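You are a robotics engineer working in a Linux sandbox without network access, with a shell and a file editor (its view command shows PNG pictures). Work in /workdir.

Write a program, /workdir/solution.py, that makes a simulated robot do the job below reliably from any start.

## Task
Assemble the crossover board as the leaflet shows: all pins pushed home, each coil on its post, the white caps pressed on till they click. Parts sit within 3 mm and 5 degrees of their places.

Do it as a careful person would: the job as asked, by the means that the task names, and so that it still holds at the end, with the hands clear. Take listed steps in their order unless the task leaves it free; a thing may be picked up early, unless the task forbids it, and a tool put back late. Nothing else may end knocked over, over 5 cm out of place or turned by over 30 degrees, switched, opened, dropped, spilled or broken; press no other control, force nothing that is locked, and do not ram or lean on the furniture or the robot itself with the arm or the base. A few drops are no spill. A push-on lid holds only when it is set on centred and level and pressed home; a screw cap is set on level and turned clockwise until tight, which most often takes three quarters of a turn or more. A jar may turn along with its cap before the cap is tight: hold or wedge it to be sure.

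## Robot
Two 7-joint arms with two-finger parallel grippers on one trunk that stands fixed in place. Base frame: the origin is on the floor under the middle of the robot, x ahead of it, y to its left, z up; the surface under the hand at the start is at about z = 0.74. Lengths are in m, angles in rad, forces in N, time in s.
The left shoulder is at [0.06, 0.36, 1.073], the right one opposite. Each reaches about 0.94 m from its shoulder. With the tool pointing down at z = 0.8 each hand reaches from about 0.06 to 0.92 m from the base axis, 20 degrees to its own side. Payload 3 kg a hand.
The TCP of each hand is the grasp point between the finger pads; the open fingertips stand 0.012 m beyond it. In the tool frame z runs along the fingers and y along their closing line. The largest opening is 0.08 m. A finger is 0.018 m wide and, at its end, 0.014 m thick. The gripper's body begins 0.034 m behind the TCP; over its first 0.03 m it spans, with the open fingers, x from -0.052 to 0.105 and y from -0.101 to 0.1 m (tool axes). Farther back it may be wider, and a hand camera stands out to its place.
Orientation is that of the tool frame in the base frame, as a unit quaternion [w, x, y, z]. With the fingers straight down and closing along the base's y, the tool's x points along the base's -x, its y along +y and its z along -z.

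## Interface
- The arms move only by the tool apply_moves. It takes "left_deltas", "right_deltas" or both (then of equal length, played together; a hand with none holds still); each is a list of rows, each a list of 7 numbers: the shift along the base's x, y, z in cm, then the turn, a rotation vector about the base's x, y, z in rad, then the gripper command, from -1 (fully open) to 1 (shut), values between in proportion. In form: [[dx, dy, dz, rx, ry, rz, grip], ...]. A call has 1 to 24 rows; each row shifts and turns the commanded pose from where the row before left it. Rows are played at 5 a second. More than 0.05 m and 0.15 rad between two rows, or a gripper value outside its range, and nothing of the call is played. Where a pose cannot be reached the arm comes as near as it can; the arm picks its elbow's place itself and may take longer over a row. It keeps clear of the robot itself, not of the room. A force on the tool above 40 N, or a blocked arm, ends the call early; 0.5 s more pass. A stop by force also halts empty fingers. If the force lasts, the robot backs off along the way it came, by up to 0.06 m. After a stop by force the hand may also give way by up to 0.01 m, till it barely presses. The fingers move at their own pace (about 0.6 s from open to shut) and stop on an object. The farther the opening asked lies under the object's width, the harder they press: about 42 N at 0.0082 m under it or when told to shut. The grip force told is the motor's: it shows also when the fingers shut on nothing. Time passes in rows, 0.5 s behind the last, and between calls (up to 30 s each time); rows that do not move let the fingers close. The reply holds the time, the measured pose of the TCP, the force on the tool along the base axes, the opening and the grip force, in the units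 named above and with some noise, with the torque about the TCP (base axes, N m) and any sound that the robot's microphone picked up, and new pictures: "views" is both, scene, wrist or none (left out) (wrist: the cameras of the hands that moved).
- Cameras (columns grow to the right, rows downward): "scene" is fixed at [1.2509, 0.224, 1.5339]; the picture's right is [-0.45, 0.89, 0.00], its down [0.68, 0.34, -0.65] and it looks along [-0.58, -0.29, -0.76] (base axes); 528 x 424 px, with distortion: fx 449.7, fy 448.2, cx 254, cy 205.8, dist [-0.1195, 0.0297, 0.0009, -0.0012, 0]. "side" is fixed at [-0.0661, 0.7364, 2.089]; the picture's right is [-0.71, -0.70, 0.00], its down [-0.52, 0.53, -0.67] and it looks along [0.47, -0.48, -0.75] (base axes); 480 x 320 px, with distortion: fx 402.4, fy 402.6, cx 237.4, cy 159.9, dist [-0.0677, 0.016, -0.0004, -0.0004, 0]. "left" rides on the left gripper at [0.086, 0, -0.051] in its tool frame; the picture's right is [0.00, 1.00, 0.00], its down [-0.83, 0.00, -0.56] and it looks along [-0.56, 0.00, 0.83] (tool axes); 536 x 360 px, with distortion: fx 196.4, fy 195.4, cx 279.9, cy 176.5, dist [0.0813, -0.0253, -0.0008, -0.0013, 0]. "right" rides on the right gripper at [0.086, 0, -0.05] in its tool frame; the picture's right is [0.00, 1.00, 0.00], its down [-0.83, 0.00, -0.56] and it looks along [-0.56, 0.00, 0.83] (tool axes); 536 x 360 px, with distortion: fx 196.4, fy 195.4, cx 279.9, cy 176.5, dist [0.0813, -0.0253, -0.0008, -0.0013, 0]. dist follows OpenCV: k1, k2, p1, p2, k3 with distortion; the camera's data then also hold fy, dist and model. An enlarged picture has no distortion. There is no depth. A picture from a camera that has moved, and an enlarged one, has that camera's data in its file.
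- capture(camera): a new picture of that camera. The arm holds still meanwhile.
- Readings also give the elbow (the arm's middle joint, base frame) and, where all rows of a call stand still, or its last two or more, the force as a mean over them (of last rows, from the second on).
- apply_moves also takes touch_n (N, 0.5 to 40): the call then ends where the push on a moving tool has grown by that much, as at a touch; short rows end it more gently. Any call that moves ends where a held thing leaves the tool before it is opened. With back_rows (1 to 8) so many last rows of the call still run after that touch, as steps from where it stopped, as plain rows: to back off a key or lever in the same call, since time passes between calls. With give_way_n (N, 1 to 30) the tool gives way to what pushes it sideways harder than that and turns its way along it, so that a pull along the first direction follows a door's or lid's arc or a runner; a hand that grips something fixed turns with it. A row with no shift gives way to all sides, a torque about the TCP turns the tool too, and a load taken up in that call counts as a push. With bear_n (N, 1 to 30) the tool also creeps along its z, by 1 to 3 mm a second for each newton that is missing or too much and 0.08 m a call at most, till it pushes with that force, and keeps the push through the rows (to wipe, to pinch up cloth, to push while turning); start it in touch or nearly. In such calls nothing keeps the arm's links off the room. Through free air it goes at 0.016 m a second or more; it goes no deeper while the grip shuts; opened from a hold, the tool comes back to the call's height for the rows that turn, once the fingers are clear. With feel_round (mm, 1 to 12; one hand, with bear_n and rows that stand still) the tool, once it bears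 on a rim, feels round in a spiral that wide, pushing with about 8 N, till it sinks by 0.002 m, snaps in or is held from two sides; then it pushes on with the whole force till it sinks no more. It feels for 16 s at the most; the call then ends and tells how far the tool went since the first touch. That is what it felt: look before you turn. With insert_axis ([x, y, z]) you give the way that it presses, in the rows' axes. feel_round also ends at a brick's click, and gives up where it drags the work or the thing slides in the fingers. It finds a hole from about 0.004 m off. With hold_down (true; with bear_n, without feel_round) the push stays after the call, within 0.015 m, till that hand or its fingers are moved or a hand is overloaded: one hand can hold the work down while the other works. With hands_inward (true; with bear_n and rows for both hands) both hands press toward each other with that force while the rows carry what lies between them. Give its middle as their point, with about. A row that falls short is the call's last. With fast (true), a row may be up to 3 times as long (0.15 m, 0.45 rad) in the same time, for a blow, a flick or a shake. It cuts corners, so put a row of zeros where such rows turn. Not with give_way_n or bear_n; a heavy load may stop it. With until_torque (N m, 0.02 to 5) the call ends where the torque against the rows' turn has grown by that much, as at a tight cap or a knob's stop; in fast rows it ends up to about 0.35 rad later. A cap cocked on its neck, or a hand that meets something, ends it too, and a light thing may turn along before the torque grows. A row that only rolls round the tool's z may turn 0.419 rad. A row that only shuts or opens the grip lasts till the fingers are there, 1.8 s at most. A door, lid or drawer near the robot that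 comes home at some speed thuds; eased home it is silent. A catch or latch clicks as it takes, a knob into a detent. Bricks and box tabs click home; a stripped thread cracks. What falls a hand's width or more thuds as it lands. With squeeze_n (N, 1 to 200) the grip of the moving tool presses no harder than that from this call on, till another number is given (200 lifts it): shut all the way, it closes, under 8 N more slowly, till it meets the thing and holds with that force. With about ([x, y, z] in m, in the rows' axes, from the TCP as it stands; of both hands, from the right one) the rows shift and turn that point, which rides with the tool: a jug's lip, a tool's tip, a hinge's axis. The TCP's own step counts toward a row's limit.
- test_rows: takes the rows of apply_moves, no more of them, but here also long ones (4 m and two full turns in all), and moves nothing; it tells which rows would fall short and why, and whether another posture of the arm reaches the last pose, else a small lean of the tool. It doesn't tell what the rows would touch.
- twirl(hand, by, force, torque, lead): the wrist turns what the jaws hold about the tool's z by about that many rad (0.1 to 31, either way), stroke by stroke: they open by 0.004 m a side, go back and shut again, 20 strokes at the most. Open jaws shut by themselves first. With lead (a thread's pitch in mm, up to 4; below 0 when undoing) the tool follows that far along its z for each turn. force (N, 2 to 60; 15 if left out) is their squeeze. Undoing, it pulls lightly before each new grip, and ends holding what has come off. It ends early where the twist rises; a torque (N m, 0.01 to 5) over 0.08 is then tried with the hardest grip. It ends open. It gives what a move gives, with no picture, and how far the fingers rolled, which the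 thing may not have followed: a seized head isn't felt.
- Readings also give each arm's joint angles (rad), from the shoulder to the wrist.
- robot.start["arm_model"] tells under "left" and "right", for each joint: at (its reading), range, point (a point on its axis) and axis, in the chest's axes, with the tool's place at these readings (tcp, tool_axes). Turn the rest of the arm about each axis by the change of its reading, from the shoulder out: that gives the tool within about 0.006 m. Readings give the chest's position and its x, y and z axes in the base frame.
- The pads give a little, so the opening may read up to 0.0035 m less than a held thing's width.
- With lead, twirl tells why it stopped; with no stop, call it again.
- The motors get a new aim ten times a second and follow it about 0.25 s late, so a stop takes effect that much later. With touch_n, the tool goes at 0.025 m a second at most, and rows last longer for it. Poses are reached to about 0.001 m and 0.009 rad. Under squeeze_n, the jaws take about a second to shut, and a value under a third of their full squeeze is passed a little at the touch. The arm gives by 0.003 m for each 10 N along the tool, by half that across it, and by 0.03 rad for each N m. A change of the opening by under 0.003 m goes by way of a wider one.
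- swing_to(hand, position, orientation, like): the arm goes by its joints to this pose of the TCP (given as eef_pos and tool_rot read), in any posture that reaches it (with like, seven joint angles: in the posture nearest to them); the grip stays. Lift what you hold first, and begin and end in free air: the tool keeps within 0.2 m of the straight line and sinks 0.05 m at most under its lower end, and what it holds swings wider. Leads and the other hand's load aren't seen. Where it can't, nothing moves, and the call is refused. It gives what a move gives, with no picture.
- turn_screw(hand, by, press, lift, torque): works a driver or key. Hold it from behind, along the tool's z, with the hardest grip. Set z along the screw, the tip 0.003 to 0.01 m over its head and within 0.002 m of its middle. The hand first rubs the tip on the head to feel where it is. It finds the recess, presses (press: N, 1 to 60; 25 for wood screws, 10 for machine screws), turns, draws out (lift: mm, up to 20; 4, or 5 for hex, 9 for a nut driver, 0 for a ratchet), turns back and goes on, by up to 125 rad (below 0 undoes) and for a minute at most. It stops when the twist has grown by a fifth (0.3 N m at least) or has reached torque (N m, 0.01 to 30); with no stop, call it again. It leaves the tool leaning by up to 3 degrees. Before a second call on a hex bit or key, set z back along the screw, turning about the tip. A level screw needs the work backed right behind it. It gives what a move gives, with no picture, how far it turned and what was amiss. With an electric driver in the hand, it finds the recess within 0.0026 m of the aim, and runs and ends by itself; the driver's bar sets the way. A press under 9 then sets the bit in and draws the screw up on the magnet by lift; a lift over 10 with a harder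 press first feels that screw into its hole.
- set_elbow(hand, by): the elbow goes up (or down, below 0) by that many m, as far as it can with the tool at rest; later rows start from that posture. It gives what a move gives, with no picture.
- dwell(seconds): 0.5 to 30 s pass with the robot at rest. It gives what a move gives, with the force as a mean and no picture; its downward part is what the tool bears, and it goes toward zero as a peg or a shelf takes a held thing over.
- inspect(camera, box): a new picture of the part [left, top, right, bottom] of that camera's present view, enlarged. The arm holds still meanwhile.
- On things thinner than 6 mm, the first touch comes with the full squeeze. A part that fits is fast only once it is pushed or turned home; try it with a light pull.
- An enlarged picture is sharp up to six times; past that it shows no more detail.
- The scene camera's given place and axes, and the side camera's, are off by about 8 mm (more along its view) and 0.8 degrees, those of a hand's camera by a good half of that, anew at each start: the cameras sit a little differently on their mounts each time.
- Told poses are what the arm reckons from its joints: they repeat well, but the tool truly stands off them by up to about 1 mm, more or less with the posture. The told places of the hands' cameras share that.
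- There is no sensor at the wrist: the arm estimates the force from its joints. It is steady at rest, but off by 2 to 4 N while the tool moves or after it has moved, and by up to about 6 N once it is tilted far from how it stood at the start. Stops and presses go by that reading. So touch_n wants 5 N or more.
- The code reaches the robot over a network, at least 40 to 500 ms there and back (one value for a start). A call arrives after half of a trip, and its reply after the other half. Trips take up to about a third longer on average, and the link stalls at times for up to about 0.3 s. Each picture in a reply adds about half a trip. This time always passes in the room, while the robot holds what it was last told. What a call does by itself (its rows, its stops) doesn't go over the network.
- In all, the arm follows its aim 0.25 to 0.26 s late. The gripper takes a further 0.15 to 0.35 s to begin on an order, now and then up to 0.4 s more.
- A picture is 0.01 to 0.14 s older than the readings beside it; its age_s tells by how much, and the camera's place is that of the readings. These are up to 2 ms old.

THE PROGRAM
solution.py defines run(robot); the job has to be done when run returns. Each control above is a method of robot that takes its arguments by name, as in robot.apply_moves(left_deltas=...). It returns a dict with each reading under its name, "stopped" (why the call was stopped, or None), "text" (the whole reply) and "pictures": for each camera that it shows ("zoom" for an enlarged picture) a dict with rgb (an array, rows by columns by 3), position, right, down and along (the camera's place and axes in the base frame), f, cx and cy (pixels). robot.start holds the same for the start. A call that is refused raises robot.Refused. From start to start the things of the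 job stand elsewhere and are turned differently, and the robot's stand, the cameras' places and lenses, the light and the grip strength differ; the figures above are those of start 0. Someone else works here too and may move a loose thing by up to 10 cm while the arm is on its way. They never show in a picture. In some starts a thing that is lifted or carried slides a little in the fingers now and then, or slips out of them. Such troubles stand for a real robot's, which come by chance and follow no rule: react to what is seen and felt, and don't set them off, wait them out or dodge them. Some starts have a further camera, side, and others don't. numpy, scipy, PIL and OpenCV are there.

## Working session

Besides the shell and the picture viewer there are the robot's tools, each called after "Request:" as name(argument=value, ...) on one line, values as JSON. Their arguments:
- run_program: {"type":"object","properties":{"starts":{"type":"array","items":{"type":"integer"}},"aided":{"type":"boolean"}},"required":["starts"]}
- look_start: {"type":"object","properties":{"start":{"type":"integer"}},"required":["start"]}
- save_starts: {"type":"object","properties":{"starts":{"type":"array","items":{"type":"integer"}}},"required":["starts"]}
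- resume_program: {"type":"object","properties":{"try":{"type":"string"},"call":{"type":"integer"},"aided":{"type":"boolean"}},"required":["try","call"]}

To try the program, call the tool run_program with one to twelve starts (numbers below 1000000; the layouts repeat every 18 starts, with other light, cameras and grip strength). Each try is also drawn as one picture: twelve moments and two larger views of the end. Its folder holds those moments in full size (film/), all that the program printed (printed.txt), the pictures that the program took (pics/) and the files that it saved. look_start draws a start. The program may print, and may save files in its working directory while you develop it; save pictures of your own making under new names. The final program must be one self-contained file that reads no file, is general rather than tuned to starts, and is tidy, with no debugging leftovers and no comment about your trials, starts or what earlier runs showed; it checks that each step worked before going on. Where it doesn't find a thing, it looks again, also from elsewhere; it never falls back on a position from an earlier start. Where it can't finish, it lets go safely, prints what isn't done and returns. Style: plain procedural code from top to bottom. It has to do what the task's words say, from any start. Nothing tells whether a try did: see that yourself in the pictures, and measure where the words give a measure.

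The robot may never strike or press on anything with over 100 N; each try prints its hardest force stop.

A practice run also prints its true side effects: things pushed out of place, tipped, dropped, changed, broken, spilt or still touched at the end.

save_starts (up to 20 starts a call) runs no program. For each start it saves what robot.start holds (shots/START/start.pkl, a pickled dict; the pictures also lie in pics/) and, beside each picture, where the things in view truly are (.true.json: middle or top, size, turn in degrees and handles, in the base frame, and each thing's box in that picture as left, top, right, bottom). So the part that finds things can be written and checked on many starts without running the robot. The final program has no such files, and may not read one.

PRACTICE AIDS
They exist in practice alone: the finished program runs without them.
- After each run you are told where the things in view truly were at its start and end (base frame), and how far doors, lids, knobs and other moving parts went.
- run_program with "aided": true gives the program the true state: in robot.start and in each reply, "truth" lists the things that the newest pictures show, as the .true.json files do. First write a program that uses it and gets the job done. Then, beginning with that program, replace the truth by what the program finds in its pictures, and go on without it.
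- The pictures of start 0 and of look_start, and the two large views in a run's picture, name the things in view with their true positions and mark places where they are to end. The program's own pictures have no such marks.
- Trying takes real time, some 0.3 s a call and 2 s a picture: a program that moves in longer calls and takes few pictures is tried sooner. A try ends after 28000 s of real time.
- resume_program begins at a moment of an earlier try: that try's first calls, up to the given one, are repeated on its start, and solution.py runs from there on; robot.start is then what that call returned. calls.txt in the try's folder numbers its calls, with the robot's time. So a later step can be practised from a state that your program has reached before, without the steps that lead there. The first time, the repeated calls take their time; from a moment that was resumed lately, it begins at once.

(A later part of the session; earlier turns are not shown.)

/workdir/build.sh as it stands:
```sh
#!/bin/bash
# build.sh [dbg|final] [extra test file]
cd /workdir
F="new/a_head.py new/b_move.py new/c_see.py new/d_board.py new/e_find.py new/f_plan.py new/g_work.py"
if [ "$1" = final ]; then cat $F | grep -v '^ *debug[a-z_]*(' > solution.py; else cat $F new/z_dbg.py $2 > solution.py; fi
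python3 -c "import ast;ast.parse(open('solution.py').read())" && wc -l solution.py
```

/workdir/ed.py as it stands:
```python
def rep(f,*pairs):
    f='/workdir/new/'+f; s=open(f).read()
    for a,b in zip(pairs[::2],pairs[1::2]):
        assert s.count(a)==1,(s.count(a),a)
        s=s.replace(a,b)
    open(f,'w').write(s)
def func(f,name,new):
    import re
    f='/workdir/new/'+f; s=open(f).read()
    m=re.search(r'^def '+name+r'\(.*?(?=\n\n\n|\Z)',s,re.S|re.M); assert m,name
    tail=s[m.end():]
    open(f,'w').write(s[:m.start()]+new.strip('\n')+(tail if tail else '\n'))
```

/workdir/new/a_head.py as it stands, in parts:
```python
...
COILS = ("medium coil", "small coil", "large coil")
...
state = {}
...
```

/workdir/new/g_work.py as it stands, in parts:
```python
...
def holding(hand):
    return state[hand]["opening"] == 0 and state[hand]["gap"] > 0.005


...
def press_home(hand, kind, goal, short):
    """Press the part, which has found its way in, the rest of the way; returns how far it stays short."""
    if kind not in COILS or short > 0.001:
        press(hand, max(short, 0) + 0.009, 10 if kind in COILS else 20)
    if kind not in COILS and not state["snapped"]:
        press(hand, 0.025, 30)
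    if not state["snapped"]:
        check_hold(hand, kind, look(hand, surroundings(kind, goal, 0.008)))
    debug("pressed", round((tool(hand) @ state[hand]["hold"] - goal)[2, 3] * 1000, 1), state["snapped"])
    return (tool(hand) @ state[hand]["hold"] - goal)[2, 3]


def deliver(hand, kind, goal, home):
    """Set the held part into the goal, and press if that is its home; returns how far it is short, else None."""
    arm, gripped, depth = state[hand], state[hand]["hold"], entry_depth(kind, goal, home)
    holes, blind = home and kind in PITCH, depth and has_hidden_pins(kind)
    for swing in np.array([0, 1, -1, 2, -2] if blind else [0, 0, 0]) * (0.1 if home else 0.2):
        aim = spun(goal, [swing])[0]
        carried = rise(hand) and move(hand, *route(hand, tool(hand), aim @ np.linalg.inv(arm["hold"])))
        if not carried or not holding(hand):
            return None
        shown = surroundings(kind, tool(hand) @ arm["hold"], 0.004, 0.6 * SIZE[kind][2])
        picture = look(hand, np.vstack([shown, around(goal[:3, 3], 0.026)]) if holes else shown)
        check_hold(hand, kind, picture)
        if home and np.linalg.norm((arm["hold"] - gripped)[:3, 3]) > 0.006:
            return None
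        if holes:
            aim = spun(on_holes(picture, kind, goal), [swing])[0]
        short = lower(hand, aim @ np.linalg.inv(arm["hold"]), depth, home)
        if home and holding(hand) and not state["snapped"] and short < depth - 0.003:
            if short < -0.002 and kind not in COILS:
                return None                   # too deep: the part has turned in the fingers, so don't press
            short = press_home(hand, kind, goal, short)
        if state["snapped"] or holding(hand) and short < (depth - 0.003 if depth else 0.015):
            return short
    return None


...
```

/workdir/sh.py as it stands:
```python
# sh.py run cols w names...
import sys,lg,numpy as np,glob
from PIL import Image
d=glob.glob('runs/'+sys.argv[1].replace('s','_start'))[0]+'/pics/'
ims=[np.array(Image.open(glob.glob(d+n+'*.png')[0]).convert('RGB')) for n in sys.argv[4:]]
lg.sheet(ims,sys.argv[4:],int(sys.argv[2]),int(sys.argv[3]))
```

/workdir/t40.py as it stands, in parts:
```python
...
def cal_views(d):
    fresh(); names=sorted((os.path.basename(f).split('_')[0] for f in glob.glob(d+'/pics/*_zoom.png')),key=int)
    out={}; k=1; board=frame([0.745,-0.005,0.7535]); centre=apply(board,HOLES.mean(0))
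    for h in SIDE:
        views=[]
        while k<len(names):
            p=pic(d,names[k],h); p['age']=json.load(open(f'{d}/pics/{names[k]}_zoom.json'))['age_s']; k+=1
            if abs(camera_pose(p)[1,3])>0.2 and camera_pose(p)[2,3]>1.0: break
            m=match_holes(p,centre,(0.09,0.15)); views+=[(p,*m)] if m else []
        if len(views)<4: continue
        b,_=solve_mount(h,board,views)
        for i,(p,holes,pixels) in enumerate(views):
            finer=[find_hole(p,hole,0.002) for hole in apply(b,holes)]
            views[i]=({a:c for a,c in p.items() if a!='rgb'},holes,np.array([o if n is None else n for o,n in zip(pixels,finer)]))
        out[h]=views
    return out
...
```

Request:
resume_program(try="035_start334", call=403, aided=true)

```text
start 334: the program ran to its end; ended at 640 s after 35 calls; force stops 0; side effects: none; picture: runs/037_start334/film.png
truly, at the start (base frame, m): large coil middle [0.823, 0.254, 0.751], turned -66.0 degrees; small coil middle [0.785, 0.333, 0.751], turned -119.0 degrees; medium coil middle [0.745, 0.23, 0.751], turned -94.0 degrees; white resistor middle [0.609, -0.237, 0.76], turned -82.0 degrees; green resistor middle [0.67, -0.305, 0.76], turned -82.0 degrees; white resistor middle [0.62, -0.312, 0.76], turned -82.0 degrees; red capacitor middle [0.758, -0.216, 0.768], turned -82.0 degrees; yellow capacitor middle [0.659, -0.23, 0.765], turned -82.0 degrees; blue capacitor middle [0.769, -0.291, 0.769], turned -82.0 degrees; yellow capacitor middle [0.719, -0.298, 0.765], turned -82.0 degrees; orange connector middle [0.708, -0.223, 0.761], turned -82.0 degrees; coil cap middle [0.63, 0.165, 0.746], turned -88.0 degrees; coil cap middle [0.731, 0.296, 0.746], turned -76.0 degrees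; coil cap middle [0.668, 0.354, 0.746], turned -55.0 degrees; kitting block middle [0.689, -0.264, 0.748], turned -82.0 degrees; crossover board middle [0.745, -0.005, 0.764], turned -90.0 degrees
truly, at the end (base frame, m): large coil middle [0.792, 0.086, 0.764], turned -141.0 degrees; small coil middle [0.791, -0.004, 0.764], turned -105.0 degrees; medium coil middle [0.792, -0.094, 0.764], turned -91.0 degrees; white resistor middle [0.737, -0.095, 0.758], turned -90.0 degrees; green resistor middle [0.737, -0.005, 0.757], turned -90.0 degrees; white resistor middle [0.737, 0.085, 0.758], turned -90.0 degrees; red capacitor middle [0.691, 0.093, 0.765], turned -90.0 degrees; yellow capacitor middle [0.691, 0.041, 0.762], turned -90.0 degrees; blue capacitor middle [0.691, -0.002, 0.767], turned -90.0 degrees; yellow capacitor middle [0.691, -0.046, 0.762], turned -90.0 degrees; orange connector middle [0.691, -0.101, 0.759], turned -90.0 degrees; coil cap middle [0.792, -0.095, 0.782], turned -162.0 degrees; coil cap middle [0.792, 0.085, 0.782], turned -93.0 degrees; coil cap middle [0.792, -0.005, 0.782], turned -55.0 degrees; kitting block middle [0.689, -0.264, 0.748], turned -82.0 degrees
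   . 9 t=592.5 w=985 l n=8 {'touch_n': 25} [0.6901, 0.093, 0.7977] F=[-8.6, 3.4, 20.3] gap=0.0 elb=0.21 q6=0.74 
   . 14 t=602.0 w=1004 l n=8 {'touch_n': 25} [0.7371, 0.0844, 0.7817] F=[-6.4, 3.7, 18.1] gap=0.0 elb=0.21 q6=0.84 
   . 23 t=621.2 w=1037 r n=8 {'touch_n': 25} [0.738, -0.0048, 0.7818] F=[-6.2, -5.2, 17.1] gap=0.0 elb=-0.20 q6=0.94 
   . 32 t=634.2 w=1063 r n=8 {'touch_n': 25} [0.7376, -0.0949, 0.782] F=[-7.4, -5.4, 18.7] gap=0.0 elb=-0.23 q6=0.81
```

```bash
cd /workdir && python - <<'E'
import glob,numpy as np
F=[];T=[]
for f in glob.glob('runs/034_*/trace.txt')+glob.glob('runs/023_*/trace.txt')+glob.glob('runs/018_*/trace.txt'):
    for l in open(f):
        w=l.split()
        if len(w)>2 and w[-1]=='True':
            if w[1]=='felt': F.append(float(l.split('[')[2].split(']')[0].split()[2]))
            if w[1]=='touch': T.append(float(w[2]))
print(len(F),np.percentile(F,[0,5,25,50,75,95,100]),T)
E
grep -v picture runs/034_start408/trace.txt | sed -n '/STEP R2/,/STEP C2/p' | cut -c1-230 | grep -A6 'hold p' | head -40
```

```text
152 [-1.3  -0.9  -0.5  -0.1   0.1   0.79  2.8 ] [-0.3, 0.3, 0.3, -0.5, 0.2, 0.9]
[106] hold p19 [-0.  -0.4 -0.5] 0.0deg q1.00 gap0.0105 err=[ 1.4 -0.5  0.4] true yaw -90.0 tilt 1
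[106] holes [[-0.16, -0.18, 0.0], [-0.25, -0.24, 0.0]]
   . 107 t=145.4 w=226 r n=13 {'touch_n': 8} [0.7375, -0.0073, 0.7776] F=[-0.7, -0.1, 1.7] gap=0.0105 elb=-0.22 q6=0.92 
   . 108 t=146.2 w=227 r n=1  [0.7375, -0.0074, 0.7776] F=[-0.8, -0.2, 1.7] gap=0.0105 elb=-0.22 q6=0.92 
   . 109 t=147.1 w=229 r n=1  [0.738, -0.0064, 0.7784] F=[-0.9, -0.8, 1.3] gap=0.0105 elb=-0.22 q6=0.92 
   . 110 t=148.8 w=232 r n=11 {'touch_n': 6} [0.7375, -0.006, 0.7709] F=[0.9, 1.1, 0.0] gap=0.0105 elb=-0.21 q6=0.91 stopped in row 5 (right hand): the force on the tool changed by as much as was asked; the commanded pose now lies
[110] touch 2.9 False
--
[131] hold p22 [ 0.  -0.6 -1.8] 0.0deg q0.78 gap0.0105 err=[ 1.4 -0.7  0.4] true yaw -90.0 tilt 0
[131] holes [[0.74, -0.07, 0.0], [0.64, -0.1, 0.0]]
   . 132 t=179.7 w=288 r n=12 {'touch_n': 8} [0.7384, -0.0974, 0.78] F=[0.2, 0.5, 1.9] gap=0.0105 elb=-0.25 q6=0.80 
   . 133 t=180.7 w=291 r n=1  [0.7375, -0.0967, 0.7798] F=[-0.3, 0.3, 2.0] gap=0.0105 elb=-0.25 q6=0.80 
   . 134 t=182.4 w=297 r n=11 {'touch_n': 6} [0.7375, -0.0964, 0.7724] F=[1.4, 0.4, 0.4] gap=0.0105 elb=-0.25 q6=0.79 stopped in row 5 (right hand): the force on the tool changed by as much as was asked; the commanded pose now lie
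[134] touch 3.0 False
   . 135 t=184.3 w=300 r n=6 {'touch_n': 20} [0.7375, -0.0961, 0.769] F=[-4.5, -0.9, 14.3] gap=0.0105 elb=-0.25 q6=0.79 heard: snap
```

```bash
cd /workdir && python - <<'E'
from ed import *
rep('g_work.py','''        if home and holding(hand) and not state["snapped"] and short < depth - 0.003:
            if short < -0.002 and kind not in COILS:
                return None                   # too deep: the part has turned in the fingers, so don't press
            short = press_home(hand, kind, goal, short)
''','''        if home and holding(hand) and (state["snapped"] or short < depth - 0.003):
            if short < -0.002 and kind not in COILS and not state["snapped"]:
                return None                   # too deep: the part has turned in the fingers, so don't press
            short = press_home(hand, kind, goal, short)
''')
rep('g_work.py','''    """Press the part, which has found its way in, the rest of the way; returns how far it stays short."""''',
'''    """Press the part, which has found its way in, fully down even if it has snapped; returns how far it stays short."""''')
E
./build.sh dbg; awk 'length>120' new/[a-g]_*.py | grep -v debug
```

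```text
1542 solution.py
```

Request:
run_program(starts=[331,326,334], aided=true)

```text
start 331: the program ran to its end; ended at 670 s after 438 calls; force stops 0; side effects: none; picture: runs/038_start331/film.png
truly, at the start (base frame, m): large coil middle [0.853, 0.192, 0.751], turned -104.0 degrees; small coil middle [0.773, 0.322, 0.751], turned -86.0 degrees; medium coil middle [0.685, 0.216, 0.751], turned -93.0 degrees; white resistor middle [0.71, -0.277, 0.76], turned -67.0 degrees; green resistor middle [0.786, -0.328, 0.76], turned -67.0 degrees; white resistor middle [0.74, -0.347, 0.76], turned -67.0 degrees; red capacitor middle [0.848, -0.219, 0.768], turned -67.0 degrees; yellow capacitor middle [0.756, -0.258, 0.765], turned -67.0 degrees; blue capacitor middle [0.878, -0.289, 0.769], turned -67.0 degrees; yellow capacitor middle [0.832, -0.308, 0.765], turned -67.0 degrees; orange connector middle [0.802, -0.238, 0.761], turned -67.0 degrees; coil cap middle [0.591, 0.09, 0.746], turned -86.0 degrees; coil cap middle [0.624, 0.237, 0.746], turned -79.0 degrees; coil cap middle [0.75, 0.177, 0.746], turned -64.0 degrees; crossover board middle [0.745, -0.005, 0.764], turned -90.0 degrees; kitting block middle [0.794, -0.283, 0.748], turned -67.0 degrees
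truly, at the end (base frame, m): large coil middle [0.791, 0.085, 0.764], turned -105.0 degrees; small coil middle [0.791, -0.004, 0.764], turned -87.0 degrees; medium coil middle [0.791, -0.095, 0.764], turned 103.0 degrees; white resistor middle [0.736, 0.085, 0.758], turned -90.0 degrees; green resistor middle [0.736, -0.005, 0.758], turned -90.0 degrees; white resistor middle [0.737, -0.095, 0.758], turned -90.0 degrees; red capacitor middle [0.69, 0.093, 0.766], turned -90.0 degrees; yellow capacitor middle [0.69, 0.041, 0.762], turned -90.0 degrees; blue capacitor middle [0.69, -0.002, 0.767], turned -90.0 degrees; yellow capacitor middle [0.69, -0.046, 0.762], turned -90.0 degrees; orange connector middle [0.691, -0.101, 0.759], turned -90.0 degrees; coil cap middle [0.791, -0.005, 0.782], turned -99.0 degrees; coil cap middle [0.792, -0.095, 0.782], turned -64.0 degrees; coil cap middle [0.791, 0.085, 0.782], turned -70.0 degrees; kitting block middle [0.794, -0.283, 0.748], turned -67.0 degrees

start 326: the program ran to its end; ended at 585 s after 441 calls; force stops 0; side effects: none; picture: runs/038_start326/film.png
truly, at the start (base frame, m): large coil middle [0.837, 0.192, 0.751], turned -92.0 degrees; small coil middle [0.789, 0.291, 0.751], turned -83.0 degrees; medium coil middle [0.716, 0.201, 0.751], turned -81.0 degrees; white resistor middle [0.617, -0.243, 0.76], turned -112.0 degrees; green resistor middle [0.634, -0.332, 0.76], turned -112.0 degrees; white resistor middle [0.588, -0.313, 0.76], turned -112.0 degrees; red capacitor middle [0.756, -0.299, 0.768], turned -112.0 degrees; yellow capacitor middle [0.663, -0.261, 0.765], turned -112.0 degrees; blue capacitor middle [0.727, -0.369, 0.769], turned -112.0 degrees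; yellow capacitor middle [0.681, -0.351, 0.765], turned -112.0 degrees; orange connector middle [0.709, -0.28, 0.761], turned -112.0 degrees; coil cap middle [0.557, 0.204, 0.746], turned -98.0 degrees; coil cap middle [0.61, 0.227, 0.746], turned -111.0 degrees; coil cap middle [0.658, 0.215, 0.746], turned -124.0 degrees; kitting block middle [0.672, -0.306, 0.748], turned -112.0 degrees; crossover board middle [0.745, -0.005, 0.764], turned -90.0 degrees
truly, at the end (base frame, m): large coil middle [0.791, 0.085, 0.764], turned -46.0 degrees; small coil middle [0.791, -0.005, 0.764], turned -83.0 degrees; medium coil middle [0.792, -0.096, 0.764], turned -67.0 degrees; white resistor middle [0.736, -0.095, 0.757], turned -90.0 degrees; green resistor middle [0.736, -0.006, 0.757], turned -90.0 degrees; white resistor middle [0.736, 0.085, 0.758], turned -90.0 degrees; red capacitor middle [0.69, 0.093, 0.765], turned -90.0 degrees; yellow capacitor middle [0.69, 0.041, 0.762], turned -90.0 degrees; blue capacitor middle [0.69, -0.002, 0.767], turned -90.0 degrees; yellow capacitor middle [0.69, -0.047, 0.762], turned -90.0 degrees; orange connector middle [0.691, -0.102, 0.759], turned -90.0 degrees; coil cap middle [0.791, -0.095, 0.782], turned -84.0 degrees; coil cap middle [0.791, -0.005, 0.782], turned -126.0 degrees; coil cap middle [0.791, 0.085, 0.782], turned -138.0 degrees; kitting block middle [0.672, -0.306, 0.748], turned -112.0 degrees

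start 334: the program ran to its end; ended at 629 s after 444 calls; force stops 0; side effects: none; picture: runs/038_start334/film.png
truly, at the start (base frame, m): large coil middle [0.823, 0.254, 0.751], turned -66.0 degrees; small coil middle [0.785, 0.333, 0.751], turned -119.0 degrees; medium coil middle [0.745, 0.23, 0.751], turned -94.0 degrees; white resistor middle [0.609, -0.237, 0.76], turned -82.0 degrees; green resistor middle [0.67, -0.305, 0.76], turned -82.0 degrees; white resistor middle [0.62, -0.312, 0.76], turned -82.0 degrees; red capacitor middle [0.758, -0.216, 0.768], turned -82.0 degrees; yellow capacitor middle [0.659, -0.23, 0.765], turned -82.0 degrees; blue capacitor middle [0.769, -0.291, 0.769], turned -82.0 degrees; yellow capacitor middle [0.719, -0.298, 0.765], turned -82.0 degrees; orange connector middle [0.708, -0.223, 0.761], turned -82.0 degrees; coil cap middle [0.63, 0.165, 0.746], turned -88.0 degrees; coil cap middle [0.731, 0.296, 0.746], turned -76.0 degrees; coil cap middle [0.668, 0.354, 0.746], turned -55.0 degrees; kitting block middle [0.689, -0.264, 0.748], turned -82.0 degrees; crossover board middle [0.745, -0.005, 0.764], turned -90.0 degrees
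truly, at the end (base frame, m): large coil middle [0.792, 0.085, 0.764], turned -141.0 degrees; small coil middle [0.792, -0.005, 0.764], turned -105.0 degrees; medium coil middle [0.792, -0.095, 0.764], turned -93.0 degrees; white resistor middle [0.737, -0.095, 0.758], turned -90.0 degrees; green resistor middle [0.737, -0.005, 0.758], turned -90.0 degrees; white resistor middle [0.736, 0.085, 0.757], turned -90.0 degrees; red capacitor middle [0.691, 0.093, 0.766], turned -90.0 degrees; yellow capacitor middle [0.691, 0.041, 0.762], turned -90.0 degrees; blue capacitor middle [0.691, -0.002, 0.767], turned -90.0 degrees; yellow capacitor middle [0.691, -0.046, 0.762], turned -90.0 degrees; orange connector middle [0.691, -0.101, 0.759], turned -90.0 degrees; coil cap middle [0.792, -0.095, 0.782], turned -162.0 degrees; coil cap middle [0.791, 0.085, 0.782], turned -93.0 degrees; coil cap middle [0.792, -0.005, 0.782], turned -55.0 degrees; kitting block middle [0.689, -0.264, 0.748], turned -82.0 degrees
```

```bash
cd /workdir && python sm.py 38 600; ls runs/035_start326/pics | grep zoom.png | sed 's/_zoom.png//' | sort -n | tr '\n' ' '; sed -n 200,232p runs/035_start326/calls.txt | tr '\n' ';'
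```

```text
326 END 585.2 14  | medium:slid-5(q0.52)
331 END 668.2 14  | medium:felt1. | large:felt-0.8
334 END 629.0 14  | C1:LOST exam p42 0.87 z0.98 seat-yr | large:felt-0.5
003 007 013 018 024 028 034 040 051 057 063 068 072 078 084 092 100 113 119 127 138 144 150 162 167 173 185 191 199 213 218 224 237 244 257 264 270 273 284 295 304 311 314 317 321 325 328 332 341 354 366 370 374 379 389 418 437 461 476 480 483 490 494 499 506 516 521 528 543 558 567 571 588 595 600 605 613 620 625 630 637 648 654 668 675 682 696 703 708 200 259.2 s apply_moves;201 260.4 s apply_moves;202 261.6 s apply_moves;203 261.6 s inspect;204 263.9 s test_rows;205 265.1 s apply_moves;206 266.1 s apply_moves;207 267.0 s apply_moves;208 268.4 s apply_moves;209 269.8 s apply_moves;210 269.8 s inspect;211 272.8 s apply_moves;212 273.6 s apply_moves;213 274.3 s apply_moves;214 275.1 s apply_moves;215 277.0 s apply_moves;216 278.8 s apply_moves;217 279.8 s apply_moves;218 281.6 s apply_moves;219 282.3 s apply_moves;220 284.1 s apply_moves;221 285.4 s apply_moves;222 285.5 s inspect;223 287.1 s apply_moves;224 288.3 s apply_moves;225 289.5 s apply_moves;226 290.6 s apply_moves;227 292.0 s apply_moves;228 292.0 s inspect;229 293.8 s apply_moves;230 295.0 s apply_moves;231 296.1 s apply_moves;232 297.3 s apply_moves;
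```

```bash
cd /workdir && python sh.py 035s326 5 320 213 218 224 237 244 257 264 273 284 295 304 311 321 332 341 354 366 379 389 418 437 461 476 494 506
```

```text
(no output)
```

View /workdir/pics/m.png

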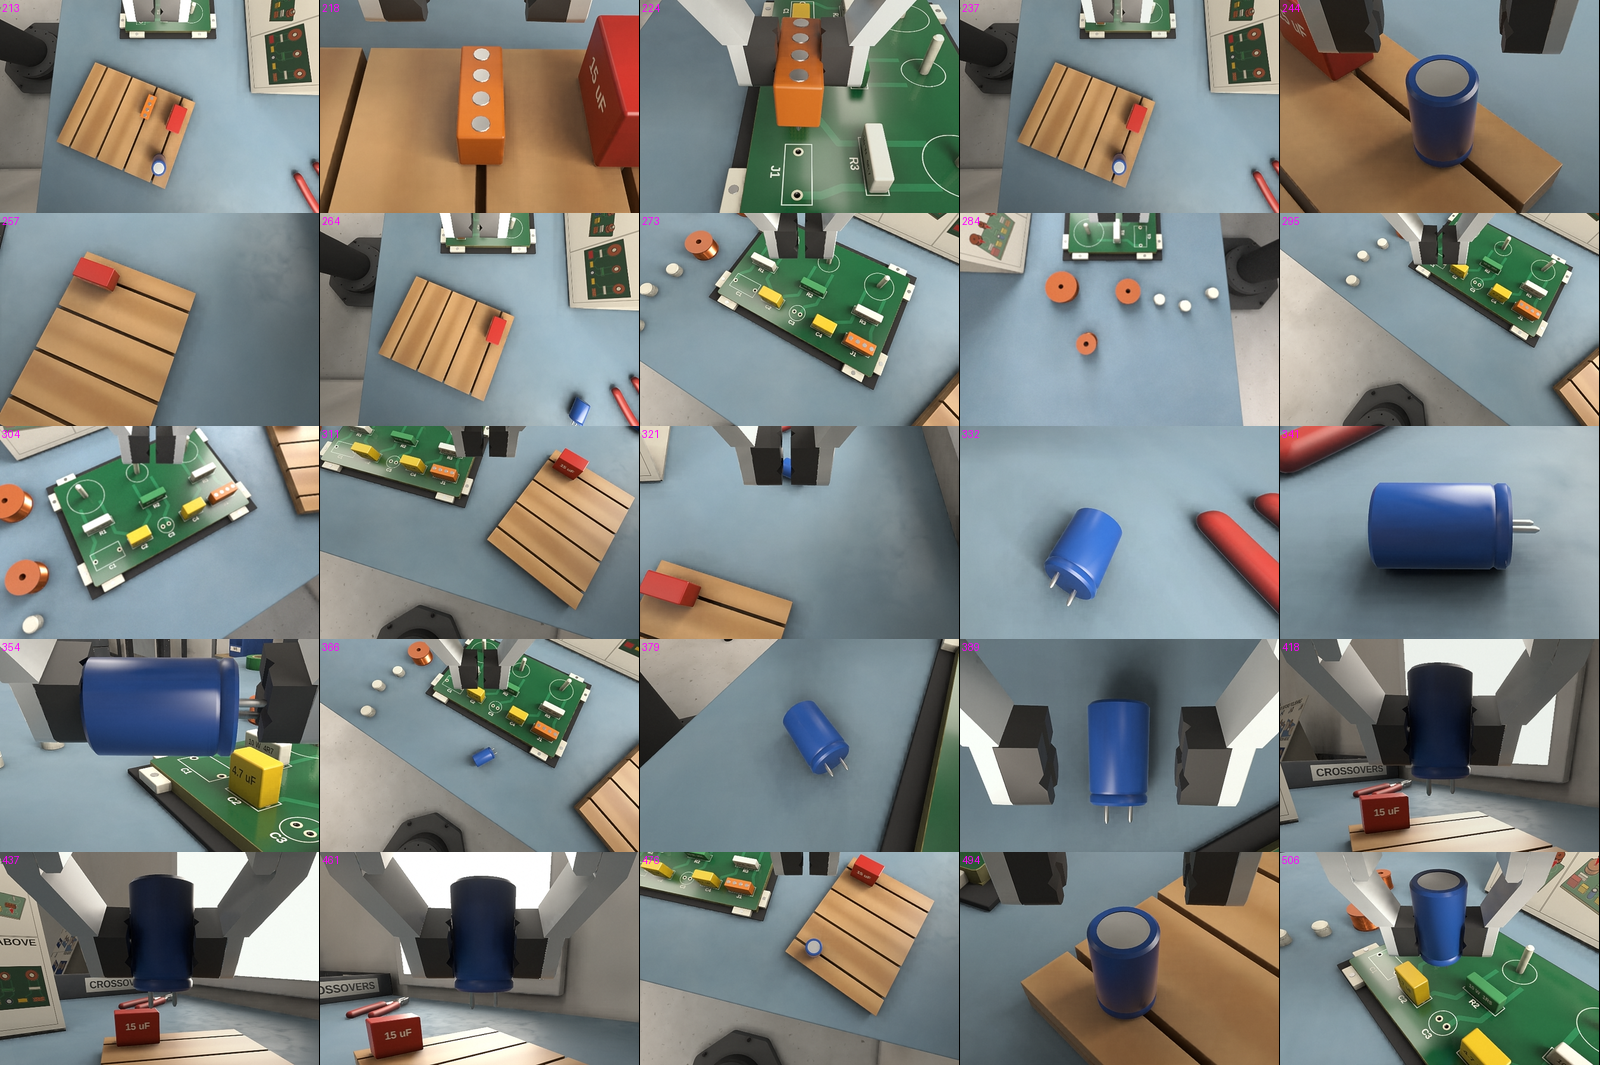

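```bash
cd /workdir && ./build.sh final && awk 'length>120' solution.py; grep -in 'debug\|trial\|pickle\|truth\|open(' solution.py; cp solution.py final_039.py; rm -rf new_bak_039; cp -r new new_bak_039; python -m pyflakes solution.py 2>&1 | head
```

```text
1461 solution.py
python3.13: No module named pyflakes
```

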